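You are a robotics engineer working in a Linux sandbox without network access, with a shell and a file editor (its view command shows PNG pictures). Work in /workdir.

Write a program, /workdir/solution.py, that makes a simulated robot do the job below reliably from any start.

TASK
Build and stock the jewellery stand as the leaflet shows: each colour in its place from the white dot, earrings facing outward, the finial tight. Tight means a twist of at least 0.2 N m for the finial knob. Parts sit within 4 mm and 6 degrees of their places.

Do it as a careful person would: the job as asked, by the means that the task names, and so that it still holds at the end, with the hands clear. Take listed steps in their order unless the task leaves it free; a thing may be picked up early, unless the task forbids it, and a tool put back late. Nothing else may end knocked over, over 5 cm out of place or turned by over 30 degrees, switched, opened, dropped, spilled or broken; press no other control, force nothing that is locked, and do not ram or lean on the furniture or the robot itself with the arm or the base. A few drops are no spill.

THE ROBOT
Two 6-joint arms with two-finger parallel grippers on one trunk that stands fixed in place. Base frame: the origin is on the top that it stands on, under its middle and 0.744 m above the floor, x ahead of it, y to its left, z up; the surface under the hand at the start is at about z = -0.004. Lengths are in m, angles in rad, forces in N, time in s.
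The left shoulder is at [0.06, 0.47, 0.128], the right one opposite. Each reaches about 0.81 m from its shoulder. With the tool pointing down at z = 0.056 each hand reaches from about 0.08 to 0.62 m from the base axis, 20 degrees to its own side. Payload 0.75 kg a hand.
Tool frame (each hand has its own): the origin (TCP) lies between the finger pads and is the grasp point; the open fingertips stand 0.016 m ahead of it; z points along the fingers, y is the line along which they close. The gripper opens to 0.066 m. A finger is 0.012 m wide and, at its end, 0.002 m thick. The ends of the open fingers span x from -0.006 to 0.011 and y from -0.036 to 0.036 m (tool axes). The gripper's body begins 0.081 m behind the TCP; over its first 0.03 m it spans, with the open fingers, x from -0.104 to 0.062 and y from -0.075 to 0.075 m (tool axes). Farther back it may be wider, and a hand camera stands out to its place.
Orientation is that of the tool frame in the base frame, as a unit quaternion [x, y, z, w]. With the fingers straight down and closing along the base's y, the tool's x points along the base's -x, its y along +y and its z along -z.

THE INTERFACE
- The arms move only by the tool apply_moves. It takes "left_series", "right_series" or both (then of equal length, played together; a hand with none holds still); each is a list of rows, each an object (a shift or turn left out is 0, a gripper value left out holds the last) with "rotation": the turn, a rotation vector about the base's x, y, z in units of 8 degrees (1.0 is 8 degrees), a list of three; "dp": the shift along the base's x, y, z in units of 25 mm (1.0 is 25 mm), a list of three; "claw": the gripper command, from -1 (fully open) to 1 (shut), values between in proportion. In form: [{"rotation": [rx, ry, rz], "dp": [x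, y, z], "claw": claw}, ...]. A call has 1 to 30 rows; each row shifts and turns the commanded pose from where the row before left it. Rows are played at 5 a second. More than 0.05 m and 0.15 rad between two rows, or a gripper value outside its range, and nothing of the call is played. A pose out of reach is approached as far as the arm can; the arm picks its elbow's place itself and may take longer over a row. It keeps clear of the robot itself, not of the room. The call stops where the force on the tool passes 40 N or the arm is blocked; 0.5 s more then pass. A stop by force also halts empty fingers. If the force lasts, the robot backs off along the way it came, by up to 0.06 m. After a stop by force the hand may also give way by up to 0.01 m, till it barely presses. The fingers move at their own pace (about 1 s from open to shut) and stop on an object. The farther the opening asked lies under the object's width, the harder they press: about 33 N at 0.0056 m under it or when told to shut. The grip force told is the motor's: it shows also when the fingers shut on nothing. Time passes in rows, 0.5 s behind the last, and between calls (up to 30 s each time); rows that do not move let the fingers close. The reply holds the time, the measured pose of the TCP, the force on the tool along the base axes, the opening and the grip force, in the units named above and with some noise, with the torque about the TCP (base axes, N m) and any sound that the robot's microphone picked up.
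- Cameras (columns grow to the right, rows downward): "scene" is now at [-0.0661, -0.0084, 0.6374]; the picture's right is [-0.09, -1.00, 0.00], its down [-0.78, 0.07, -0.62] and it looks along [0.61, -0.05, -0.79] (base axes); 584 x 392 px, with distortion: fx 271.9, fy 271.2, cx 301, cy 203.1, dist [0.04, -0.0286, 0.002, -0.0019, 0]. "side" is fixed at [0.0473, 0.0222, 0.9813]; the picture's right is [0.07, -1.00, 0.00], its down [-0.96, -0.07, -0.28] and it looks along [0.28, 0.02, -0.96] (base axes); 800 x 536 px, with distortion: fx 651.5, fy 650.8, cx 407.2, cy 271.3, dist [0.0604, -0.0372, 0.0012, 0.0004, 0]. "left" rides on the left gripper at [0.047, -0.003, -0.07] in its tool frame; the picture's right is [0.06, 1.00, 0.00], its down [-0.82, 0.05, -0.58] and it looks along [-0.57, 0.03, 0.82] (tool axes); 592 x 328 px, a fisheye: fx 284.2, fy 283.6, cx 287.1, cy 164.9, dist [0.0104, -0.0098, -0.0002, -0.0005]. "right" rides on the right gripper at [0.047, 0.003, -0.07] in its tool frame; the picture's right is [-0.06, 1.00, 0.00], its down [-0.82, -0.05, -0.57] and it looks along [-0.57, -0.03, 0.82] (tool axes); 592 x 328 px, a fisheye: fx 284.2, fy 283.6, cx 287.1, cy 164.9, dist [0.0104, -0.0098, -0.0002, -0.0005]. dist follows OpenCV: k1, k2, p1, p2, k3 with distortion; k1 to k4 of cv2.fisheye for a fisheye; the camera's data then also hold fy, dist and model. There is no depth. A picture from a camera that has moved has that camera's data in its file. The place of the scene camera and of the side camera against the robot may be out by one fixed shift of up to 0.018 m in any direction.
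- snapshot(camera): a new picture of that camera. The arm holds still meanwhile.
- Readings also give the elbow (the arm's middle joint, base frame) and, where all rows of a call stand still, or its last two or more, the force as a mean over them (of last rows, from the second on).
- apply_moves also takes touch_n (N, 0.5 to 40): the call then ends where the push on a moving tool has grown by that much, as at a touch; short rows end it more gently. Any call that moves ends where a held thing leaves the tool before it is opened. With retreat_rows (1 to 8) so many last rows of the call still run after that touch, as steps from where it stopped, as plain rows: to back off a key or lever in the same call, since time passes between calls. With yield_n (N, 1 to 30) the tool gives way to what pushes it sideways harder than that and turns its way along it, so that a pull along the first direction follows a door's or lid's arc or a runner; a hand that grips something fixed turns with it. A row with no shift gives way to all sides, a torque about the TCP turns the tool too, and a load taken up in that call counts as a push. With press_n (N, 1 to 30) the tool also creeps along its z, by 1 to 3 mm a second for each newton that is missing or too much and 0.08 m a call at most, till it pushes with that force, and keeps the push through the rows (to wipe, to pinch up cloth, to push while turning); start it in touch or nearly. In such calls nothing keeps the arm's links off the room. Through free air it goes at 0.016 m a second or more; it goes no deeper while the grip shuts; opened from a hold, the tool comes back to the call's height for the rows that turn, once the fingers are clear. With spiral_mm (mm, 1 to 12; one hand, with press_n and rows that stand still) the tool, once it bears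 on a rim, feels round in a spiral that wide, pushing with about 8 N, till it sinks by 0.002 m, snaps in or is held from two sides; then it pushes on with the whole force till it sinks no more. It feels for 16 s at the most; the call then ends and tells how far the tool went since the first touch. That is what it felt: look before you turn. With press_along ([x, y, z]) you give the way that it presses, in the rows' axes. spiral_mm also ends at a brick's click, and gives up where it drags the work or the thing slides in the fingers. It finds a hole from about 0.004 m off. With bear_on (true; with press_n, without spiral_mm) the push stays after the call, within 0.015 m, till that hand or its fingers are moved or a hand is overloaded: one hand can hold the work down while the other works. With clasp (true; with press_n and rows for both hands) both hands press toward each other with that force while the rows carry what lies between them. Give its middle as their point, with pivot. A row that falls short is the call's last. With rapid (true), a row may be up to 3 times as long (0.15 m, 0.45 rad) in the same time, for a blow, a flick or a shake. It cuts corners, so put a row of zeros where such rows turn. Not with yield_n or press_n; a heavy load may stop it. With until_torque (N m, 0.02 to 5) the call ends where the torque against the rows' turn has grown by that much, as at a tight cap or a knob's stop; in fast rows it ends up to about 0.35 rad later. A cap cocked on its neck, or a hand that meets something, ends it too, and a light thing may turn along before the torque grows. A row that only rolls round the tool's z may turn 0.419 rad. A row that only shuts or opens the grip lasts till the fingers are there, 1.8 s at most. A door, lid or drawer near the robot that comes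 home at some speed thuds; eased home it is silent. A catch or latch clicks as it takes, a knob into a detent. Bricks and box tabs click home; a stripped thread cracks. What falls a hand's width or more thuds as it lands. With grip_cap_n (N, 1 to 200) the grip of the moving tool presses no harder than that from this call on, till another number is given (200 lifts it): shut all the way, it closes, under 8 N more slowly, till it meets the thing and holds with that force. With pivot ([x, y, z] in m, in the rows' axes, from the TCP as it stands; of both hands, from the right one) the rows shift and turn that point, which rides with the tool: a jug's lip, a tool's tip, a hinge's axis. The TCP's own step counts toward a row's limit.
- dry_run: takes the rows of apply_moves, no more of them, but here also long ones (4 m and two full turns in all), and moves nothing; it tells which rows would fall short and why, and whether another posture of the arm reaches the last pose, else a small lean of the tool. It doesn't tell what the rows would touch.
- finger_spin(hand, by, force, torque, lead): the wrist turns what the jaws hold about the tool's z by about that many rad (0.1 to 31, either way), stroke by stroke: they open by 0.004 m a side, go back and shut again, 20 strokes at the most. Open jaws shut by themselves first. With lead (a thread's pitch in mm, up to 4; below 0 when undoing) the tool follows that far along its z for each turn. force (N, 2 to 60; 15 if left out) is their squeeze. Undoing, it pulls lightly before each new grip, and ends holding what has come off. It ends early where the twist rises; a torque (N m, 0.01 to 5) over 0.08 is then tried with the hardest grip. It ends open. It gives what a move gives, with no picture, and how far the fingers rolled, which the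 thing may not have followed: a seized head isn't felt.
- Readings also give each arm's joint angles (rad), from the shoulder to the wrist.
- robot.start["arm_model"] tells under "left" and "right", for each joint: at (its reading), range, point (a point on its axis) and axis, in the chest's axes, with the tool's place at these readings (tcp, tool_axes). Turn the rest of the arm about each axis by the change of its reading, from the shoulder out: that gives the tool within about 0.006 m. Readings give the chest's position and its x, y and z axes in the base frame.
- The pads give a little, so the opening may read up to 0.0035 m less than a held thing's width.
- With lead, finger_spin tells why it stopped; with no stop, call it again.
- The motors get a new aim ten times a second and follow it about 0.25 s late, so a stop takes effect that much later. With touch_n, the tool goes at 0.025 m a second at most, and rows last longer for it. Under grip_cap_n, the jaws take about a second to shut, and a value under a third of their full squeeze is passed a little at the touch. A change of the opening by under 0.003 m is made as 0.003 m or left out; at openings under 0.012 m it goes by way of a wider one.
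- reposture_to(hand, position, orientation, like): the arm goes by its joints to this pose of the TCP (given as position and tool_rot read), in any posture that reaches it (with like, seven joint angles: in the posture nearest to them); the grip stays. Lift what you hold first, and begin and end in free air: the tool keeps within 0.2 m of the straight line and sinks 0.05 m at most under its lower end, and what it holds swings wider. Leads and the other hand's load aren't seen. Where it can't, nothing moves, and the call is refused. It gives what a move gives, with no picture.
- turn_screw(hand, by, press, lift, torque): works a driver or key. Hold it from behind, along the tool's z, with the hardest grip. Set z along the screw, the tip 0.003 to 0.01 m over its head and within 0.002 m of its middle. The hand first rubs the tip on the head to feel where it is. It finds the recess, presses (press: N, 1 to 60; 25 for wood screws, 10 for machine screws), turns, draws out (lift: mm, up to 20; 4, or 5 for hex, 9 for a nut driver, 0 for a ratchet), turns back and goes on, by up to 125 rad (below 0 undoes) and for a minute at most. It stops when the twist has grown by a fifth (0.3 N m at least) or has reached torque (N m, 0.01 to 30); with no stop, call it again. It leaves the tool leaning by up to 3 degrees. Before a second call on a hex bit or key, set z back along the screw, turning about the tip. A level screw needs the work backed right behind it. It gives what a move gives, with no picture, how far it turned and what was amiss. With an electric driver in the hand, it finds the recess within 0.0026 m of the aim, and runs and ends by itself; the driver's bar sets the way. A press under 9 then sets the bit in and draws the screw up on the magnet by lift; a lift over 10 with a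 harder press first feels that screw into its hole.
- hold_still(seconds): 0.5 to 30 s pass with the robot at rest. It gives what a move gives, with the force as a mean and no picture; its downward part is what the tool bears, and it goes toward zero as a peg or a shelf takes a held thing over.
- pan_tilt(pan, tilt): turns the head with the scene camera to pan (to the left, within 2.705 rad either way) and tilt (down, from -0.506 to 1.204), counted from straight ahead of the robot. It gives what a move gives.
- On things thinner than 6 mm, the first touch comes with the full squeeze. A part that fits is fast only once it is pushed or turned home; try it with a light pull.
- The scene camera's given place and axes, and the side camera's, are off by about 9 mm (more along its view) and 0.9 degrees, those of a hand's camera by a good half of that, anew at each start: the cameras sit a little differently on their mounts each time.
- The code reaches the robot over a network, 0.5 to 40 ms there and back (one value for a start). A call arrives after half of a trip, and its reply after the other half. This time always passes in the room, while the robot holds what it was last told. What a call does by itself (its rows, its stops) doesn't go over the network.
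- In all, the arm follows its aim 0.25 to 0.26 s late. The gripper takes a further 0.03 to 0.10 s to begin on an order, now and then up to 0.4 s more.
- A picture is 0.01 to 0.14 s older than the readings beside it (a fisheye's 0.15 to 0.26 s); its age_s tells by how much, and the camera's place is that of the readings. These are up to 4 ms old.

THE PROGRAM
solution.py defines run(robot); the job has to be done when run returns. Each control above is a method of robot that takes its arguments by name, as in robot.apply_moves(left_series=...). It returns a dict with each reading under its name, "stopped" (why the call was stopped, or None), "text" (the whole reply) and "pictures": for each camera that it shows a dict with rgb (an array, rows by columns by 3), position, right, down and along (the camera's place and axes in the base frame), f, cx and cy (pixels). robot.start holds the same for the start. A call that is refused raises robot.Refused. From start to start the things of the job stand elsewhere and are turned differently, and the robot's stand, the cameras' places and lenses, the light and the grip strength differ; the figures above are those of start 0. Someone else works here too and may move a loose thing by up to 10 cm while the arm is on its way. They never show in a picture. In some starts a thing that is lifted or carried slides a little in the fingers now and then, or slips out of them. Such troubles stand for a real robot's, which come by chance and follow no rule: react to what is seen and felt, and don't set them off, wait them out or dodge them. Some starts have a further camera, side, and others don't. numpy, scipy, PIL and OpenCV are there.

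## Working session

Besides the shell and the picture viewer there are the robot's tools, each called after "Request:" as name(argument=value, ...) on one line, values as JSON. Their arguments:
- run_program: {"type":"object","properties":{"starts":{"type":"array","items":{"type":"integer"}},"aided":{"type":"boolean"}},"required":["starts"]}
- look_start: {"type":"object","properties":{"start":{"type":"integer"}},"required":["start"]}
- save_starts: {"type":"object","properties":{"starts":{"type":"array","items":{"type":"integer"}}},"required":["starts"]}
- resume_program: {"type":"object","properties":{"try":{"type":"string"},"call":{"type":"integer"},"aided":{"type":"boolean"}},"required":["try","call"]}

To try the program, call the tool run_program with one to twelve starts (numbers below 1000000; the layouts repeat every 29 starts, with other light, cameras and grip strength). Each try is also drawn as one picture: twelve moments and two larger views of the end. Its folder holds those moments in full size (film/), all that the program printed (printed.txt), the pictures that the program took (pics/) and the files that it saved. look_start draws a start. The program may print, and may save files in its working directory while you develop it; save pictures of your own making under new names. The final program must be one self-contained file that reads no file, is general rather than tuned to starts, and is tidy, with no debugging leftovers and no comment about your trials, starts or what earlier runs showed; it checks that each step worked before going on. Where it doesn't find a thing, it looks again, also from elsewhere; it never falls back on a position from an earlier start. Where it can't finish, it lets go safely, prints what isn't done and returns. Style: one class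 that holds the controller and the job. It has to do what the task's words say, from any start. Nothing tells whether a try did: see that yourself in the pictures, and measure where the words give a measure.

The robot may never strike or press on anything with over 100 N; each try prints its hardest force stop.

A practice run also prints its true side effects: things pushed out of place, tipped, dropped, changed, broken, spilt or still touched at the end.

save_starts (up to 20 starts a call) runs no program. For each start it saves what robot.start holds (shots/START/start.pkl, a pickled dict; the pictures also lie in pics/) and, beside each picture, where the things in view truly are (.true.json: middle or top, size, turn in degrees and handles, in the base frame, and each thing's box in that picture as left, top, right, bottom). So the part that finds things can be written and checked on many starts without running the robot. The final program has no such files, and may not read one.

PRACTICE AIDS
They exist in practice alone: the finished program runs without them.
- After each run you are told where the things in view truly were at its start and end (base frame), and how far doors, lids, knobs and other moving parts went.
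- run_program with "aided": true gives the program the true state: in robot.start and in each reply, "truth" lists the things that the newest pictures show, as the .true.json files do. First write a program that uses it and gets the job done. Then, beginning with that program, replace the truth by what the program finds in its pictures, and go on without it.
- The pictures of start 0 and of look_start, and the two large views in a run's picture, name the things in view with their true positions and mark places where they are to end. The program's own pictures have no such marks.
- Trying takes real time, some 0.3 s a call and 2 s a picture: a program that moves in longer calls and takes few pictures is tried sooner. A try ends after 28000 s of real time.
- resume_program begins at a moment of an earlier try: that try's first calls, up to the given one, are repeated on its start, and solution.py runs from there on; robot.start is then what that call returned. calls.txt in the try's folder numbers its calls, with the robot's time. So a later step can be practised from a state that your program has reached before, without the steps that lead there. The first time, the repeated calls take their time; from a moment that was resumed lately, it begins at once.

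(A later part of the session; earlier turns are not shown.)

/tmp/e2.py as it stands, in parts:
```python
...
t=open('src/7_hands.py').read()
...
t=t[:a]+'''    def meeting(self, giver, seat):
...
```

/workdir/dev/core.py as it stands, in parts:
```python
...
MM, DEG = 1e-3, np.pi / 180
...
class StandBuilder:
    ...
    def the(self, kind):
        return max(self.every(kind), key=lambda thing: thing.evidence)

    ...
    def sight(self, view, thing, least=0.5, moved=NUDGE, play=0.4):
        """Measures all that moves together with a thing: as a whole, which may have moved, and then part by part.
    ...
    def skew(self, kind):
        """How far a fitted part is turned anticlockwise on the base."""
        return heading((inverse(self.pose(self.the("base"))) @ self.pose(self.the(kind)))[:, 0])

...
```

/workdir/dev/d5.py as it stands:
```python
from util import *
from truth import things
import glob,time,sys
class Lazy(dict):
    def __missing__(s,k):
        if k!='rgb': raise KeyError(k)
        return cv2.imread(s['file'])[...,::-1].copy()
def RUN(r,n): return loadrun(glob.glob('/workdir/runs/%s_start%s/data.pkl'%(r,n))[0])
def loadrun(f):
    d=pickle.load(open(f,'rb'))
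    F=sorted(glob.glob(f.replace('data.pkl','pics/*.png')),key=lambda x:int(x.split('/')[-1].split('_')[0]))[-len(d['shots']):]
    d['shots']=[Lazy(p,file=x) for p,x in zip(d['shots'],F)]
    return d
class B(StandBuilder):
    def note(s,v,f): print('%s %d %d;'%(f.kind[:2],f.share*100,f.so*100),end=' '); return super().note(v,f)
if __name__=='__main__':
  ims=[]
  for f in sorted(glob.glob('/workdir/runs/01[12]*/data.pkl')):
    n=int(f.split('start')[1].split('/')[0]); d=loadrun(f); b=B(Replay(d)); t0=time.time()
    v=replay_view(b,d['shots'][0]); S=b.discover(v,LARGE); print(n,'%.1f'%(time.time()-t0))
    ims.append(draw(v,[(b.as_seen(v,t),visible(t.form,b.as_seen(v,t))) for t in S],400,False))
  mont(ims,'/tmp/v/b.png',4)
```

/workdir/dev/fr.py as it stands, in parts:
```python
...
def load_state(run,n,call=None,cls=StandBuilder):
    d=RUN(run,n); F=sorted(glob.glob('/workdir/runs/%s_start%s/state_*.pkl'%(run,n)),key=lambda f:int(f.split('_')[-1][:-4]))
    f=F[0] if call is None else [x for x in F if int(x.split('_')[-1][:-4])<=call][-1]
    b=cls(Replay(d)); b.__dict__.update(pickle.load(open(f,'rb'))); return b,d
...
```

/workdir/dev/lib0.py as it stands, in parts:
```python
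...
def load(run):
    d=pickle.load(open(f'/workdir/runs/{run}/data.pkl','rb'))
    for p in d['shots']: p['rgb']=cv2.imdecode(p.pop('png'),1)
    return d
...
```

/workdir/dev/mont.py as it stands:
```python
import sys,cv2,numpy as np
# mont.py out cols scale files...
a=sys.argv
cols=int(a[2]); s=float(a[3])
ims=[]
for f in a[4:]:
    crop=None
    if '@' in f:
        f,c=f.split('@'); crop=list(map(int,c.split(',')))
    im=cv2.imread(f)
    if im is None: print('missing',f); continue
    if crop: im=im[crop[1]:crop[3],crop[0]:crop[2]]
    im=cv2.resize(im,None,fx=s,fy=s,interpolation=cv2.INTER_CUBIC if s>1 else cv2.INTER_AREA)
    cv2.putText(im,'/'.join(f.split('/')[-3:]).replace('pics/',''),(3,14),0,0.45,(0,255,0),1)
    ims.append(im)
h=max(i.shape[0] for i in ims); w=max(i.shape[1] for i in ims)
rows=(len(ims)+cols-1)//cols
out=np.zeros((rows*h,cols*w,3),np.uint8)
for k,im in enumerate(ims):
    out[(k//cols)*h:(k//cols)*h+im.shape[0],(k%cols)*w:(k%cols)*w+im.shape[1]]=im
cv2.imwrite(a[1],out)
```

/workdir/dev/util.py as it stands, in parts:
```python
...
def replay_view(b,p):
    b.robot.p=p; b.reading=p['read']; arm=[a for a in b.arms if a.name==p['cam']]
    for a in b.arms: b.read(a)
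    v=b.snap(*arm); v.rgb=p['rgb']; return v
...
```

```bash
cd /workdir; sed -n 697,902p solution.py; sed -n 1041,1076p solution.py; sed -n 1308,1403p solution.py
```

```text
    def __init__(self, robot):
        self.robot, self.reading = robot, robot.start
        self.rng, self.task, self.setbacks, self.tight = np.random.default_rng(0), None, 0, False
        self.clear()

    # What is known: the filter and what the cameras tell it.

    def clear(self):
        """Begins with no knowledge but that of the robot's own build."""
        self.state, self.covariance = np.zeros(0), np.zeros((0, 0))
        self.size = self.new_states([0.035])
        self.state[self.size] = 0.97
        self.table = Record(parent=None, index=self.new_states([0.008]))
        self.head = Record(parent=None, index=self.new_states([0.01] * 6 + [1 * DEG] * 3))
        self.arms = [self.new_arm(name) for name in ("left", "right")]
        self.things, self.active = [], None
        self.cells = np.array([cell for cell in table_grid(0.01) if 0.08 < norm(cell) < 0.78])
        self.suspicion, self.hints, self.decoys, self.lost = np.zeros(len(self.cells)), [], [], None
        self.new_thing("trunk", self.table, frame(), [0] * 6)
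        self.new_thing("neck", self.table, turn(1, -11 * DEG), [0] * 6)
        for arm in self.arms:
            self.new_thing("pedestal", self.table, frame(arm.shoulder[:3, 3] * [1, 1, 0]), [0] * 6)

    def new_states(self, sigma):
        index = len(self.state) + np.arange(len(sigma))
        self.state = np.pad(self.state, (0, len(sigma)))
        self.covariance = np.pad(self.covariance, (0, len(sigma)))
        self.covariance[index, index] = np.square(sigma)
        return index

    def new_arm(self, name):
        """An arm; its states are the joints' offsets, its own mount and its camera's mount."""
        model = self.robot.start["arm_model"][name]
        mirror = np.sign(model["axis"][0][2])
        sigma = np.repeat([1 * DEG, 2.2 * DEG, 4 * MM, 0.5 * DEG, 4 * MM, 8 * MM, 0.5 * DEG], [3, 3, 3, 3, 2, 1, 3])
        arm = Record(name=name, parent=None, index=self.new_states(sigma), held=None, assured=False, unsure=1,
                     signs=np.array([mirror, 1, 1, mirror, 1, mirror]), q=None, mount=None,
                     shoulder=frame(np.add(model["point"][1], self.reading["chest position"])))
        self.read(arm)
        arm.command, arm.waits = arm.q - droop(arm.q), PARKED * arm.signs
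        return arm

    def read(self, arm):
        """Takes over the newest readings; the tool's position refines the coarser joint angles."""
        q = np.array(self.reading[arm.name + "_joint angles"])[JOINTS] * arm.signs
        tips = links(arm.shoulder, q + np.eye(7, 6, -1) * 1e-4)[-1][:, :3, 3]
        J = (tips[1:] - tips[0]) / 1e-4
        q += J @ np.linalg.solve(J.T @ J + 0.01 * np.eye(3), self.reading[arm.name + "_position"] - tips[0])
        if arm.q is not None:
            self.covariance[arm.index[:6], arm.index[:6]] += 0.001 ** 2 * abs(q - arm.q)
        arm.q = q
        arm.opening, arm.squeeze = self.reading[arm.name + "_opening"], self.reading[arm.name + "_gripper_force"]
        arm.force = np.array(self.reading.get(arm.name + "_mean force", self.reading[arm.name + "_wrist_force"]))

    @property
    def scale(self):
        return self.state[self.size[0]]

    def links(self, arm, q, state=None):
        """Where an arm's links truly are at the joint readings q."""
        x = (self.state if state is None else state)[..., arm.index]
        return links(arm.shoulder @ motion(x[..., 6:12]), q + x[..., :6])

    def joints(self, arm, pose):
        """The joint readings at which the tool truly has a pose."""
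        x = self.state[arm.index]
        return joints(inverse(arm.shoulder @ motion(x[6:12])) @ pose) - x[:6]

    def pose(self, thing, state=None):
        """Where a thing, the table or an arm's tool truly is."""
        x = (self.state if state is None else state)[..., thing.index]
        if thing is self.table:
            return frame(x * UP)
        if thing.parent is None:
            return self.links(thing, thing.q, state)[-1]
        return self.pose(thing.parent, state) @ thing.pivot @ motion(x) @ thing.offset

    def eye(self, view, state=None):
        """Where the camera of a view truly was."""
        x = (self.state if state is None else state)[..., view.owner.index]
        if view.owner is self.head:
            return frame(x[..., :3]) @ view.mount @ motion(x[..., 3:])
        return self.links(view.owner, view.q, state)[-1] @ view.mount @ motion(x[..., 12:18])

    def attach(self, thing, parent, pose, sigma, pivot=None):
        """From now on the thing rides on parent; it is at pose, give or take sigma (mm, degrees) about pivot."""
        pivot = frame(pose[:3, 3]) if pivot is None else pivot
        thing.parent, thing.pivot, thing.offset = parent, inverse(self.pose(parent)) @ pivot, inverse(pivot) @ pose
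        self.state[thing.index] = self.covariance[thing.index] = self.covariance[:, thing.index] = 0
        self.doubt(thing, sigma)

    def doubt(self, thing, sigma):
        self.covariance[thing.index, thing.index] += (np.array(sigma) * np.repeat([MM, DEG], 3)) ** 2

    def new_thing(self, kind, parent, pose, sigma):
        thing = Record(kind=kind, form=RESTS[kind][0][0], index=self.new_states([0] * 6), colour=None,
                       evidence=0, seat=None, fitted=None, fallen=False)
        self.attach(thing, parent, pose, sigma)
        self.things.append(thing)
        return thing

    def discard(self, thing):
        self.things = [t for t in self.things if t is not thing]

    def snap(self, arm=None):
        """A new view from an arm's camera, or else from the head's."""
        name = arm.name if arm else "scene"
        picture = self.robot.snapshot(camera=name)["pictures"][name]
        view = make_view(picture)
        view.owner, view.mount, view.time = arm or self.head, camera_pose(picture), self.reading["time"]
        if arm:
            view.q, view.mount = arm.q, inverse(links(arm.shoulder, arm.q)[-1]) @ view.mount
            if arm.mount is None and not self.measure_fingers(view):
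                return view
            arm.mount = view.mount @ motion(self.state[arm.index[12:18]])
            finger = FINGER_HULL + [0, arm.opening / 2, 0]
            view.free[grown(silhouette(view, carry(inverse(arm.mount), [finger, finger * [1, -1, 1]])), 3)] = 0
        view.grain = grain(view)
        return view

    def measure_fingers(self, view):
        """The fingers in a hand camera's picture tell how the camera sits on its mount."""
        arm, edges = view.owner, []
        for side in (-1, 1):
            points = (FINGER_EDGE + [0, arm.opening / 2 / MM, 0]) * [1, side, 1]
            edges += [line(a, b, 1.5, -side) for a, b in zip(points, points[1:])]
        form = shape(9, 1, boxes=[(1, 1, -200, -199)], marks=edges)
        fingers = Record(kind="fingers", form=form, index=self.new_states([0] * 6))
        self.attach(fingers, arm, self.pose(arm), [0.25] * 6)
        view.grain, merits = grain(view), {}
        for depth in np.arange(-4, 5) * 0.005:
            self.state[arm.index[14]] = depth
            found = self.match(view, fingers)
            merits[depth] = found.share - 0.03 * found.surprise
        self.state[arm.index[14]] = max(merits, key=merits.get)
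        return self.measure(view, fingers, 0.65)

    def match(self, view, thing):
        """Fits a thing to a view, within what the filter holds possible."""
        index, link = [self.size, view.owner.index], thing
        while link:
            index, link = index + [link.index], link.parent
        index = np.unique(np.concatenate(index))
        states = np.tile(self.state, (len(index) + 1, 1))
        states[1 + np.arange(len(index)), index] += 1e-5
        M = inverse(self.eye(view, states)) @ self.pose(thing, states)
        if thing.kind != "fingers":
            M[:, :3, 3] /= states[:, self.size]
        J = twist(inverse(M[0]) @ M[1:]) / 1e-5
        cross = self.covariance[:, index] @ J
        spread = J.T @ cross[index] + np.diag(np.repeat([0.1 * MM, 0.1 * DEG], 3) ** 2)
        screens = () if thing.kind == "whole" else self.screens(view, thing)
        found = fit(view, thing.form, M[0], spread, screens, self.rng)
        found.cross, found.spread = cross, spread
        found.share *= (found.surprise < 5) / (1 - 0.7 * found.glare)
        return found

    def glimpse(self, view, thing, moved):
        """Fits a thing to a view as if it might have moved by about that much, and lets the filter learn nothing."""
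        before = self.covariance.copy()
        self.doubt(thing, moved)
        found, self.covariance = self.match(view, thing), before
        return found

    def measure(self, view, thing, least=0.45, moved=None):
        """Lets the filter learn from a thing in a view, if enough of its edges are there. Tells whether they are,
        or gives None if it is out of view.

        With moved, it also tries whether the thing, or what it stands on, has moved by about that much."""
        found = self.match(view, thing)
        if moved is not None:
            before = self.covariance.copy()
            self.doubt(self.root(thing), moved)
            other = self.match(view, thing)
            if other.share > max(found.share, least, 0.42) + 0.06:
                found = other
            else:
                self.covariance = before
        if found.share > least:
            self.state += found.cross @ np.linalg.solve(found.spread, found.twist)
            gain = np.linalg.solve(np.eye(6) + found.information @ found.spread, found.information)
            self.covariance -= found.cross @ (gain + gain.T) @ found.cross.T / 2
        return bool(found.share > least) if found.length else None

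    def root(self, thing):
        """The thing that stands on the table, or is held, and carries this one."""
        return self.root(thing.parent) if thing.parent and thing.parent.parent else thing

    def as_seen(self, view, thing):
        """A thing's pose in a camera's axes, as if it had its nominal size."""
        M = inverse(self.eye(view)) @ self.pose(thing)
        M[:3, 3] /= self.scale
        return M

    def sized(self, pose):
        return frame(pose[..., :3, 3] * self.scale, pose[..., :3, :3])

    def screens(self, view, thing):
        """The things that may hide this one: their solids and their poses as seen."""
        things = [thing] + [t for t in self.things if t is not thing]
        M = np.array([self.as_seen(view, t) for t in things])
        sizes = np.array([(t.form.radius, t.form.height / 2) for t in things])
        middles = M[:, :3, 3] + M[:, :3, 2] * sizes[:, 1:]
        widths = np.arcsin(np.minimum(norm(sizes) / norm(middles), 1))
        near = unit(middles) @ unit(middles[0]) > np.cos(widths + widths[0])
        return [(t.form.solids, A) for t, A, n in zip(things, M, near) if n and t is not thing]
    def viewpoints(self, arm, point, distances):
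        """Joint readings, clear of everything, from which a hand's camera sees a point beyond the fingers."""
        sight = arm.mount[:3, 3] + np.outer(distances, [-np.sin(0.33), 0, np.cos(0.33)])
        poses = frame(point) @ approaches(np.arange(-60, 61, 10))[:, :, None] @ frame(-sight)
        q = self.joints(arm, poses.reshape(-1, 4, 4))
        q = q[slack(q) > 0.1]
        return q[self.room(arm, q, WIDEST) > 0.036]

    def look_at(self, point, distance, whim=0.0, side=(0, 0, 0), slant=0.65, arms=None):
        """Takes a hand's camera to a slanting view of a point, from the given side if it can.

        With whim it picks the place more freely."""
        options = []
        for arm in arms or self.arms:
            q = self.viewpoints(arm, point, distance * np.array([1, 1.2, 1.5]))
            rays = (self.links(arm, q)[-1] @ arm.mount)[:, :3, 3] - point
            cost = 4 * abs(np.arccos(unit(rays)[:, 2]) - slant) + 3 * norm(rays) / distance + 0.3 * norm(q - arm.q)
            cost += 0.1 / slack(q) + whim * self.rng.random(len(q)) + 3 * self.hidden(point + 0.12 * rays, rays)
            cost += 3 * bool(arm.held) - 5 * unit(rays * [1, 1, 0]) @ side
            options += [(c, arm, joints) for c, joints in zip(cost, q)]
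        if not options:
            raise RuntimeError("no view of the place at %.2f, %.2f" % tuple(point[:2]))
        _, arm, q = min(options, key=lambda option: option[0])
        self.travel(arm, q, WIDEST)
        return self.snap(arm)

    def hidden(self, points, rays):
        """Which of the rays from these points are blocked by some thing."""
        result = np.zeros(len(rays), bool)
        for thing in self.things:
            M = inverse(self.pose(thing)) / self.scale
            result |= blocked(thing.form.solids, carry(M, points), rays @ M[:3, :3].T)
        return result

    # Finding the parts.

    def find_dot(self, views):
        """Turns the base's axes so that the white dot lies where the leaflet has it."""
        base, turns = self.the("base"), turn(2, np.arange(6) * 60 * DEG)
        tints = [np.vstack([self.colours(view, self.as_seen(view, base) @ M, DOT) for view in views]) for M in turns]
        base.offset = base.offset @ turns[np.argmin([np.median(t @ [1, 1, -1]) if len(t) else 9 for t in tints])]

    def whole(self, view, thing):
        """A stand-in for a thing together with all that it carries, made of the edges that a view can show."""
        M = inverse(self.as_seen(view, thing))
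        edges = [placed(M @ A, visible(t.form, A, self.screens(view, t)))
                 for t in self.assembly(thing) for A in [self.as_seen(view, t)]]
        form = Record(solids=np.zeros((0, 5)), edges=np.vstack(edges), flanks=np.zeros((0, 8)), crease=1)
        return Record(**{**vars(thing), "kind": "whole", "form": form})

    def sight(self, view, thing, least=0.5, moved=NUDGE, play=0.4):
        """Measures all that moves together with a thing: as a whole, which may have moved, and then part by part.

        Tells whether it is there. The large parts may have turned on each other by about play degrees."""
        members = sorted(self.assembly(thing), key=lambda member: -member.form.radius)
        if len(members) < 2:
            return self.measure(view, thing, least, moved) if members else None
        root = self.root(thing)
        for member in members:
            self.doubt(member, np.array([0.3, 0.3, 0, 0, 0, play]) * (member.kind in LARGE))
        for sigma in (moved, (1, 1, 0, 0, 0, moved[5])):
            whole = self.whole(view, root)
            found = self.glimpse(view, whole, sigma)
            if found.share > max(self.match(view, whole).share, 0.3) + 0.05:
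                self.state[root.index] += found.cross[root.index] @ np.linalg.solve(found.spread, found.twist)
                self.doubt(root, [1, 1, 0, 0, 0, 1])
        for member in members:
            self.measure(view, member, 0.5)
        found = self.match(view, self.whole(view, root))
        return bool(found.share > least - 0.05) if found.length else None

    def relocate(self, thing):
        """Searches the head's picture, round where a thing was, for it together with all that it carries."""
        view = self.gaze(float(self.pose(thing)[1, 3]), 0.92)
        spread = np.diag(np.array([12, 12, 2, 1, 1, 10]) * np.repeat([MM, DEG], 3)) ** 2
        for steps in (np.arange(-3, 4) * 0.03, [0]):
            M, whole = self.as_seen(view, thing), self.whole(view, thing).form
            starts = [frame((x, y, 0)) @ turn(2, yaw) for x in steps for y in steps for yaw in (-0.15, 0.15)]
            start, found = max(((start, fit(view, whole, M @ start, spread, (), self.rng)) for start in starts),
                               key=lambda result: result[1].share)
            move = motion(twist(start @ motion(found.twist)) * [1, 1, 0, 0, 0, 1])
            self.attach(thing, self.table, self.pose(thing) @ self.sized(move), [4, 4, 0.1, 0.1, 0.1, 3])

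    def confirm(self, thing):
        """Looks at a large thing from close by, and finds it again if it has been moved."""
        for attempt in range(6):
            view = self.look_at(self.middle(thing), 0.26, whim=attempt)
            if self.sight(view, thing, 0.55 - 0.02 * attempt, (8, 8, 0, 0, 0, 12), play=2):
                return
            if len(self.assembly(thing)) > 1:
                self.relocate(thing)
                continue
            thing.evidence = 0
            self.decoys.append((thing.kind, self.pose(thing)[:3, 3] / self.scale))
            if attempt % 2 or not self.discover(view, {thing.kind: 1}):
                self.overview([thing.kind])
        raise RuntimeError("the " + thing.kind + " cannot be made out")

    def spares(self, part):
        """The things that can serve as this part, the surest first."""
        things = [t for t in self.every(part.kind) if t.colour == part.colour and not t.fitted]
        return sorted(things, key=lambda thing: -thing.evidence)

    def is_there(self, thing):
        """Looks at a thing from close by, and tells whether it is still where it was."""
        standing = not thing.seat and not thing.fallen
        if standing and thing.kind in LARGE:
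            with suppress(RuntimeError):
                self.confirm(thing)
                return True
            return False
        self.doubt(thing, PLAY[thing.kind])
        for whim in (0, 2, 4):
            if standing:
                if any(seen is thing for seen in self.survey(self.middle(thing), whim)):
                    return True
            elif self.measure(self.look_at(self.middle(thing), 0.19, whim), thing):
                return True
            elif thing.seat and not whim:
                self.confirm(self.root(thing))
        return False

    def suspect(self, point):
        self.suspicion += 0.05 / (1 + (norm((self.cells - point / self.scale)[:, :2]) / 0.1) ** 3)

    def forget(self, thing):
        """Gives a thing up, and notes where it would land if it fell straight down."""
        fall = np.linspace(self.middle(thing), self.middle(thing) * [1, 1, 0], 40)
        self.discard(thing)
        self.lost = fall[(np.minimum(self.clearance(fall / self.scale, self.things), fall[:, 2]) < 0.015).argmax()]
        self.suspect(self.lost)
```

```bash
cd /workdir; nproc; for f in runs/049*/log.txt runs/056*/log.txt runs/058*/log.txt; do echo "$(echo $f | cut -d/ -f2) $(grep SKEW $f | sed 's/^[0-9]* t[0-9]* SKEW //' | sed 's/tier \([-0-9.]*\) true.*/| T\1/; s/sign/S/' | tr '\n' ' ')"; done; cd dev; P=../runs/059_start284/pics; python mont.py /tmp/v/a.png 3 0.9 $P/1040_left.png $P/1049_left.png $P/1059_left.png $P/1064_left.png $P/1066_left.png $P/1070_right.png; cat s1.py fr.py; ls -la --time-style=full-iso ../runs/059*/calls.txt ../runs/055*/calls.txt ../runs/050*/calls.txt | cut -c35-
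```

```text
2
049_start210 | T-2.0 S -3.6 true [-2.0, -2.0, -4.0] | T0.3 S -1.1 true [1.0, 0.0, -1.0] 
049_start211 | T-3.2 S -2.2 true [-2.0, -3.0, -2.0] | T-0.1 S 0.9 true [1.0, 0.0, 1.0] 
049_start212 | T-2.2 S -1.9 true [-2.0, -2.0, -3.0] | T-0.5 S -0.3 true [0.0, 0.0, -1.0] 
049_start213 | T-1.0 S -2.3 true [-2.0, -1.0, -3.0] | T-0.7 S -1.9 true [-1.0, 0.0, -2.0] 
049_start214 
049_start215 | T-2.4 S -3.4 true [-2.0, -3.0, -3.0] | T-0.0 S -0.9 true [0.0, 0.0, -1.0] 
049_start216 | T-2.1 S -3.8 true [-2.0, -2.0, -3.0] | T-0.1 S -1.1 true [1.0, 1.0, 0.0] 
049_start217 | T-2.8 S -1.6 true [-2.0, -2.0, -2.0] | T-0.6 S 0.6 true [1.0, 0.0, 1.0] 
049_start218 | T-0.3 S -2.6 true [-1.0, -1.0, -3.0] | T0.2 S -2.9 true [0.0, 0.0, -2.0] 
049_start219 | T-2.4 S -2.0 true [-2.0, -3.0, -3.0] | T-0.5 S -0.2 true [0.0, -1.0, -1.0] 
049_start220 | T-2.5 S -2.3 true [-2.0, -3.0, -3.0] | T-0.7 S -1.0 true [0.0, -1.0, -1.0] 
049_start221 | T-1.7 S -2.1 true [-2.0, -2.0, -2.0] | T0.2 S -0.4 true [0.0, 0.0, 0.0] 
056_start239 | T-4.4 S -3.0 true [-2.0, -4.0, -3.0] | T-1.0 S -0.5 true [2.0, 0.0, 0.0] 
056_start244 | T-1.7 S -1.7 true [-2.0, -2.0, -2.0] | T-0.1 S -0.7 true [0.0, 0.0, 0.0] 
056_start245 | T2.0 S 1.6 true [-2.0, -2.0, -4.0] | T-1.9 S -3.4 true [-2.0, -2.0, -4.0] | T0.4 S -1.1 true [0.0, 0.0, -2.0] 
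056_start246 | T-1.6 S -2.1 true [-2.0, -1.0, -2.0] | T0.0 S 0.1 true [0.0, 0.0, 0.0] 
056_start247 | T-1.8 S -1.8 true [-2.0, -3.0, -3.0] | T-0.4 S -0.5 true [-1.0, -1.0, -1.0] 
056_start248 | T-2.8 S -1.3 true [-1.0, -2.0, -2.0] | T-0.4 S 0.0 true [1.0, 0.0, 1.0] 
056_start249 | T-2.0 S -1.9 true [-2.0, -4.0, -4.0] | T-1.8 S -1.7 true [0.0, -2.0, -2.0] | T-0.6 S -0.5 true [1.0, -1.0, 0.0] 
056_start250 | T-0.8 S -2.5 true [-2.0, -2.0, -3.0] | T-0.2 S -1.9 true [-1.0, -1.0, -2.0] 
056_start253 | T-2.3 S -2.8 true [-1.0, -2.0, -3.0] | T-0.4 S -0.1 true [1.0, 0.0, 0.0] 
056_start254 | T-2.5 S -2.0 true [-2.0, -2.0, -3.0] | T-0.6 S -1.7 true [0.0, 0.0, -1.0] 
056_start256 | T-2.5 S -2.5 true [-2.0, -2.0, -2.0] | T-0.2 S -5.0 true [1.0, 0.0, 0.0] | T1.1 S -3.2 true [2.0, 1.0, 1.0] 
056_start268 | T-2.4 S -2.5 true [-2.0, -3.0, -3.0] | T-0.2 S -0.4 true [0.0, -1.0, -1.0] 
058_start211 | T-1.6 S -1.3 true [-1.0, -1.0, -2.0] | T-0.3 S -0.1 true [1.0, 0.0, 0.0] 
058_start245 | T-3.1 S -3.1 true [-1.0, -3.0, -2.0] | T-0.6 S 0.4 true [2.0, 0.0, 1.0] 
058_start253 | T-2.1 S -2.1 true [-2.0, -3.0, -3.0] | T-0.3 S -0.1 true [0.0, 0.0, 0.0] 
"""replay of the sight views: yaw error of base and tier against truth"""
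from fr import *
import core
def states(run,n):
    F=sorted(glob.glob('/workdir/runs/%s_start%s/state_*.pkl'%(run,n)),key=lambda f:int(f.split('_')[-1][:-4]))
    return [(int(f.split('_')[-1][:-4]),f) for f in F]
class Old(StandBuilder):
    def look(s,view,t):
        guides = [t for t in s.assembly(t) if t.kind in LARGE]
        results = [s.measure(view, guide, 0.5, NUDGE) for guide in guides if guide.kind != "post"]
        for guide in guides:
            if guide.kind == "post": s.measure(view, guide, 0.5)
        return True in results or False not in results
class New(StandBuilder):
    def look(s,view,t): return s.sight(view,t)
def replay(run,n,cls,kick=None,upto=None):
    S=states(run,n); b,d=load_state(run,n,S[1][0],cls); out=[]; held=None; k=0; rng=np.random.default_rng(1)
    b.things=[t for t in b.things if t.kind in('base','trunk','neck','leaflet')]
    for c in range(S[1][0],len(d['calls'])):
        x=d['calls'][c]
        if upto and c>upto or 'tighten' in x[3] and not upto: break
        if x[0]!='snapshot': b.take(x[2]); continue
        p=d['shots'][x[2]]; F=p.get('fits',[])
        if x[3].endswith('feel/snap') and any(f[0]=='base' for f in F):
            v=replay_view(b,p)
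            if F[0][0] not in [t.kind for t in b.things if t.kind in LARGE and t is not held]:
                M=b.eye(v)@b.sized(F[0][1])
                if held is None: held=b.new_thing(F[0][0],v.owner,M,[.1]*6)
                b.attach(held,v.owner,M,[.1]*6)
                if kick: b.state[b.the('base').index]+=np.array(kick)*np.repeat([MM,DEG],3)*rng.normal(size=6)
            ok=b.look(v,b.the('base')); e=[c,ok is not False]
            for kd,per in(('base',60),('tier',90)):
                T=[t for t in p['truth'] if kind(t)==kd]; t=[t for t in b.every(kd) if t is not held]
                e+=[(heading(b.pose(t[0])[:,0])/DEG-T[0]['yaw']+per/2)%per-per/2,*(b.pose(t[0])[:2,3]-T[0]['centre'][:2])*1e3] if t and T else [np.nan]*3
            out.append(e)
        elif x[3].endswith('insert/snap') and held:
            v=replay_view(b,p); M=b.eye(v)@b.sized(F[0][1])
            seat=min((b.seat(q) for q in PARTS if q.kind==held.kind),key=lambda s:norm((b.place(s)-M)[:3,3]))
            if F[0][3]:
                b.lodge(held,seat); b.measure(v,held); held.fitted=True
            else: b.things.pop(); break
            held=None
    return np.array(out),b,d
RUNS=[('039',n) for n in (30,60,117,118,119,120,121,125,126,136)]+[('038',n) for n in (60,92,97)]
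if __name__=='__main__':
    cls=eval(sys.argv[1]); kick=eval(sys.argv[2]) if sys.argv[2:] else None; A=[]; t0=time.time()
    for run,n in RUNS:
        o=replay(run,n,cls,kick)[0]; e=o[:,2:]-np.nanmedian(o[:,2:5],0)[[0,1,2,0,1,2]]; A.append(e)
        print(n,len(o),'bad',int((1-o[:,1]).sum()),'max',np.nanmax(abs(e),0).round(1),end=' | ')
    A=np.vstack(A); print('\nrms',np.sqrt(np.nanmean(A**2,0)),'p95',np.nanpercentile(abs(A),95,0),'%.0fs'%(time.time()-t0))
"""forced replay of survey views on a saved state"""
from d5 import *
def load_state(run,n,call=None,cls=StandBuilder):
    d=RUN(run,n); F=sorted(glob.glob('/workdir/runs/%s_start%s/state_*.pkl'%(run,n)),key=lambda f:int(f.split('_')[-1][:-4]))
    f=F[0] if call is None else [x for x in F if int(x.split('_')[-1][:-4])<=call][-1]
    b=cls(Replay(d)); b.__dict__.update(pickle.load(open(f,'rb'))); return b,d
if __name__=='__main__':
  for n in sys.argv[2:]:
    b,d=load_state(sys.argv[1],n) if glob.glob('/workdir/runs/%s_start%s/state_*'%(sys.argv[1],n)) else (None,None)
    old=[(t.kind,b.middle(t)) for t in b.loose(SMALL)]; b.things=[t for t in b.things if t.kind not in SMALL]; b.hints=[]; k=0
    for p in d['shots']:
        if 'survey' in p['tag']: b.discover(replay_view(b,p),SMALL); k+=1
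    print(n,k,'views',len(b.loose(SMALL)),'things; hints',[(h.kind,int(1e3*min(norm((m-h.place*b.scale)[:2]) for _,m in old))) for h in b.hints])
0-01-01 00:00:00.000000000 +0000 ../runs/050_start222/calls.txt
0-01-01 00:00:00.000000000 +0000 ../runs/050_start223/calls.txt
0-01-01 00:00:00.000000000 +0000 ../runs/050_start224/calls.txt
0-01-01 00:00:00.000000000 +0000 ../runs/050_start225/calls.txt
0-01-01 00:00:00.000000000 +0000 ../runs/050_start226/calls.txt
0-01-01 00:00:00.000000000 +0000 ../runs/050_start227/calls.txt
0-01-01 00:00:00.000000000 +0000 ../runs/050_start228/calls.txt
0-01-01 00:00:00.000000000 +0000 ../runs/050_start229/calls.txt
0-01-01 00:00:00.000000000 +0000 ../runs/050_start230/calls.txt
0-01-01 00:00:00.000000000 +0000 ../runs/050_start231/calls.txt
0-01-01 00:00:00.000000000 +0000 ../runs/055_start232/calls.txt
0-01-01 00:00:00.000000000 +0000 ../runs/055_start233/calls.txt
0-01-01 00:00:00.000000000 +0000 ../runs/055_start234/calls.txt
0-01-01 00:00:00.000000000 +0000 ../runs/055_start235/calls.txt
0-01-01 00:00:00.000000000 +0000 ../runs/055_start236/calls.txt
0-01-01 00:00:00.000000000 +0000 ../runs/055_start237/calls.txt
0-01-01 00:00:00.000000000 +0000 ../runs/055_start238/calls.txt
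0-01-01 00:00:00.000000000 +0000 ../runs/055_start239/calls.txt
0-01-01 00:00:00.000000000 +0000 ../runs/055_start240/calls.txt
0-01-01 00:00:00.000000000 +0000 ../runs/055_start241/calls.txt
0-01-01 00:00:00.000000000 +0000 ../runs/055_start242/calls.txt
0-01-01 00:00:00.000000000 +0000 ../runs/055_start243/calls.txt
0-01-01 00:00:00.000000000 +0000 ../runs/059_start274/calls.txt
0-01-01 00:00:00.000000000 +0000 ../runs/059_start275/calls.txt
0-01-01 00:00:00.000000000 +0000 ../runs/059_start276/calls.txt
0-01-01 00:00:00.000000000 +0000 ../runs/059_start277/calls.txt
0-01-01 00:00:00.000000000 +0000 ../runs/059_start278/calls.txt
0-01-01 00:00:00.000000000 +0000 ../runs/059_start279/calls.txt
0-01-01 00:00:00.000000000 +0000 ../runs/059_start280/calls.txt
0-01-01 00:00:00.000000000 +0000 ../runs/059_start281/calls.txt
0-01-01 00:00:00.000000000 +0000 ../runs/059_start282/calls.txt
0-01-01 00:00:00.000000000 +0000 ../runs/059_start283/calls.txt
0-01-01 00:00:00.000000000 +0000 ../runs/059_start284/calls.txt
0-01-01 00:00:00.000000000 +0000 ../runs/059_start285/calls.txt
```

View /tmp/v/a.png

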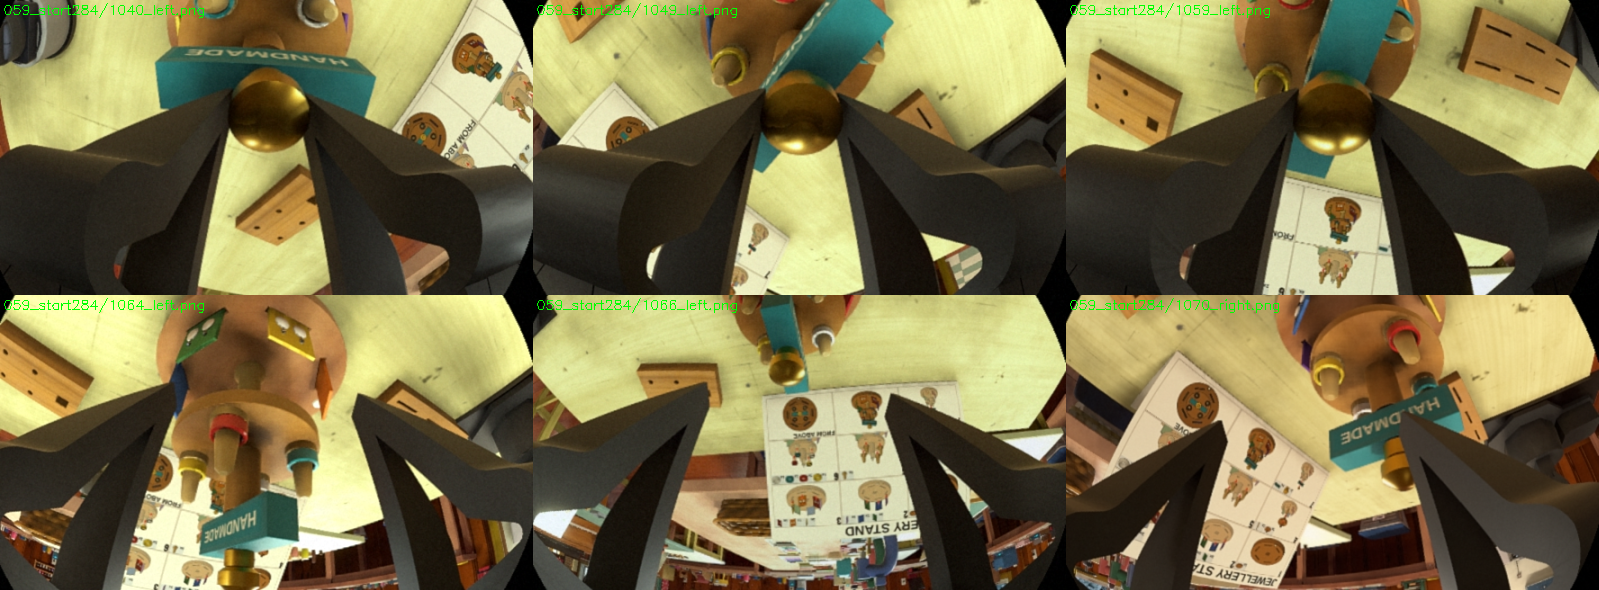

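```bash
cd /workdir/dev; cat > u1.py <<'E'
from fr import *
import copy
def tr(T):
    b=[t['yaw'] for t in T if 'base' in t['name']]
    return [(t['yaw']-b[0]+45)%90-45 for t in T if b and any(n in t['name'] for n in('tier','sign'))]
for a in sys.argv[1:]:
    run,n=a.split('_'); b,d=load_state(run,n,10**6)
    p=[p for p in d['shots'] if 'tighten/confirm' in p['tag']][-1]; v=replay_view(b,p)
    s0,c0=b.state.copy(),b.covariance.copy(); out=''
    for kick in (0,1):
        b.state,b.covariance=s0.copy(),c0.copy()
        if kick:
            k=(tr(p['truth'])[0]+5)*DEG-b.skew('tier'); b.state[b.the('base').index[5]]-=k; b.state[b.the('post').index[5]]+=k
        out+=' || %.1f/%.1f'%(b.skew('tier')/DEG,b.skew('sign')/DEG)
        for i in range(2+kick):
            ok=b.sight(v,b.the('base'),.55,(8,8,0,0,0,12),play=2); out+=' > %.1f/%.1f%s'%(b.skew('tier')/DEG,b.skew('sign')/DEG,'' if ok else '!')
    print(a,tr(p['truth']),out,flush=True)
E
cat > u2.py <<'E'
import pickle,glob,numpy as np,subprocess
for f in subprocess.getoutput('grep -l has_caught /workdir/runs/03[7-9]*/log.txt /workdir/runs/0[45]*/log.txt').split():
    try: S=pickle.load(open(f.replace('log.txt','data.pkl'),'rb'))['shots']
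    except Exception as e: continue
    I=[i for i,p in enumerate(S) if 'has_caught' in p['tag']]
    def cones(p):
        T=p['truth'] or []; t=[x for x in T if 'tier' in x['name']]
        return [int(round(1e3*(x['centre'][2]-t[0]['centre'][2]))) for x in T if 'cone' in x['name']] if t else []
    if I: print(f.split('/')[3],[max(cones(p) or [-9]) for p in S[I[0]-3:I[-1]]],'pull',[max(cones(p) or [-9]) for p in S[I[-1]:I[-1]+6]],'end',max(cones(S[-1]) or [-9]))
E
export OMP_NUM_THREADS=1 OPENBLAS_NUM_THREADS=1; time (timeout 50 python u1.py 056_245 056_239 056_250 049_219 056_247 056_246 049_213 & timeout 50 python u1.py 056_249 056_256 058_245 049_218 056_248 049_216 049_211 & timeout 30 python u2.py > /tmp/u2.txt 2>&1; wait); cat /tmp/u2.txt
```

```text
056_249 [-4.0, -4.0]  || -2.0/-1.9 > -3.7/-3.5 > -3.8/-3.8 || 1.0/1.1 > -2.4/-2.2 > -3.7/-3.6 > -3.8/-3.8
056_245 [-2.0, -4.0]  || 2.0/1.6 > -0.1/-1.1 > -2.2/-3.3 || 3.0/2.5 > 2.4/1.5 > 0.1/-1.0 > -2.2/-3.4
056_256 [-2.0, -2.0]  || -2.5/-2.5 > -2.6/-2.6 > -2.6/-2.6 || 3.0/3.0 > 2.7/2.7 > -2.3/-2.3 > -2.5/-2.5
056_239 [-4.0, -3.0]  || -4.4/-3.0 > -4.5/-3.1 > -4.5/-3.2 || 1.0/2.4 > -4.3/-2.9 > -4.5/-3.2 > -4.5/-3.3
058_245 [-3.0, -2.0]  || -3.1/-3.1 > -3.4/-3.3 > -3.4/-3.4 || 2.0/2.1 > -2.8/-2.8 > -3.4/-3.3 > -3.4/-3.4
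056_250 [-2.0, -3.0]  || -0.8/-2.5 > -1.0/-2.4 > -1.1/-2.5 || 3.0/1.3 > -0.5/-1.7 > -0.8/-2.2 > -0.9/-2.3
049_218 [-1.0, -3.0]  || -0.3/-2.6 > -0.4/-2.7 > -0.5/-2.7 || 4.0/1.6 > -0.3/-2.5 > -0.4/-2.7 > -0.4/-2.6
049_219 [-3.0, -3.0]  || -2.4/-2.0 > -2.5/-2.0 > -2.5/-2.0 || 2.0/2.4 > -2.2/-1.6 > -2.5/-2.0 > -2.5/-2.0
056_248 [-2.0, -2.0]  || -2.8/-1.3 > -3.0/-1.7 > -3.0/-1.8 || 3.0/4.6 > -2.6/-1.2 > -2.9/-1.7 > -2.9/-1.7
056_247 [-3.0, -3.0]  || -1.8/-1.8 > -1.8/-3.4 > -1.8/-2.4 || 2.0/2.0 > -1.8/-3.0 > -1.8/-2.3 > -1.8/-2.4
049_216 [-2.0, -3.0]  || -2.1/-3.8 > -2.2/-4.4 > -2.2/-4.5 || 3.0/1.3 > 2.1/-0.1 > -2.1/-4.3 > -2.2/-4.6
056_246 [-1.0, -2.0]  || -1.6/-2.1 > -1.6/-2.4 > -1.6/-2.5 || 4.0/3.5 > 0.9/0.1 > -1.6/-2.4 > -1.6/-2.5
049_211 [-3.0, -2.0]  || -3.2/-2.2 > -3.2/-2.3 > -3.2/-2.4 || 2.0/3.0 > -3.1/-2.2 > -3.2/-2.3 > -3.2/-2.4
049_213 [-1.0, -3.0]  || -1.0/-2.3 > -1.1/-2.4 > -1.1/-2.3 || 4.0/2.7 > 3.5/2.2 > -0.7/-1.9 > -1.1/-2.2
037_start110 [-4, -4, -4] pull [-4, -4, -4, -4, -4, -4] end -4
037_start114 [-4, -4, -4] pull [-3, -4, -4, -4, -4, -4] end -4
037_start115 [-4, -4, -4, -4] pull [-4, -4, -4, -4, -4, -4] end -4
037_start30 [-4, -4, -4] pull [-3, -4, -4, -4, -4, -4] end -4
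037_start32 [-4, -4, -4] pull [-4, -4, -4, -4, -4, -4] end -4
037_start61 [-4, -4, -4] pull [-3, -4, -4, -4, -4, -4] end -4
037_start92 [-4, -4, -4] pull [-4, -4, -4, -4, -4, -4] end -4
038_start92 [-4, -4, -4] pull [-4, -4, -4, -4, -4, -4] end -4
038_start97 [-4, -4, -4] pull [-4, -4, -4, -4, -4, -4] end -4
039_start119 [-4, -4, -4] pull [-4, -4, -4, -4, -4, -4] end -4
039_start120 [-4, -4, -4] pull [-4, -4, -4, -4, -4, -4] end -4
039_start121 [-4, -4, -4] pull [-4, -4, -4, -4, -4, -4] end -4
039_start126 [-4, -4, -4] pull [-4, -4, -4, -4, -4, -4] end -4
039_start30 [-4, -4, -4] pull [-4, -4, -4, -4, -4, -4] end -4
041_start122 [-4, -4, -4] pull [-4, -4, -4, -4, -4, -4] end -4
041_start124 [-4, -4, -4] pull [-4, -4, -4, -4, -4, -4] end -4
041_start128 [-4, -4, -4] pull [-3, -4, -4, -4, -4, -4] end -4
041_start130 [-3, -3, -3, -3, -3] pull [-4, -3, -3, -3, -3, -3] end -3
041_start131 [-4, -4, -4] pull [-4, -4, -4, -4, -4, -4] end -4
045_start1005 [-3, -3, -3] pull [-3, -3, -3, -3, -3, -3] end -3
045_start1009 [-4, -4, -4] pull [-3, -4, -4, -4, -4, -4] end -4
045_start1011 [-3, -3, -3, -3, -4] pull [-2, -3, -3, -3, -3, -3] end -3
045_start1012 [-4, -4, -4] pull [-4, -4, -4, -4, -4, -4] end -3
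045_start1013 [-4, -4, -4] pull [-3, -4, -4, -4, -4, -4] end -4
045_start1014 [-4, -4, -4, -4, -4, -4, -4, -4, -4, -4, -4, -4, -4, -4, -4, -4, -4, -4] pull [0, 0, 0, 0, 0, 0] end -4
045_start1021 [-4, -4, -4] pull [-4, -4, -4, -4, -4, -4] end -4
045_start1036 [-3, -3, -3, -3, -3, -3, -3, -3, -3, -3, -3, -3, -3, -3, -3, -3, -3, -3] pull [-3, -3, -3, -3, -3, -3] end -3
045_start1044 [-4, -4, -4] pull [-4, -4, -4, -4, -4, -4] end -4
045_start111 [-4, -4, -4] pull [-4, -4, -4, -4, -4, -4] end -4
049_start213 [-4, -4, -4] pull [-4, -4, -4, -4, -4, -4] end -4
049_start215 [-4, -4, -4] pull [-4, -4, -4, -4, -4, -4] end -4
056_start250 [-4, -4, -4, -4, -4, -4, -4, -4, -4, -4, -4, -4, -4, -4, -4, -4, -4, -4] pull [-4, -4, -4, -4, -4, -4] end -4
056_start253 [-3, -3, -3, -3, -3, -3, -3] pull [-3, -3, -3, -3, -3, -3] end -3
057_start253 [-109, -109, -109, -109, -109] pull [-109, -109, -109, -109, -109, -109] end -110
058_start253 [-109, -109, -109] pull [-109, -109, -109, -109, -110, -109] end -109
real	0m24.400s
user	0m43.320s
sys	0m0.588s
```

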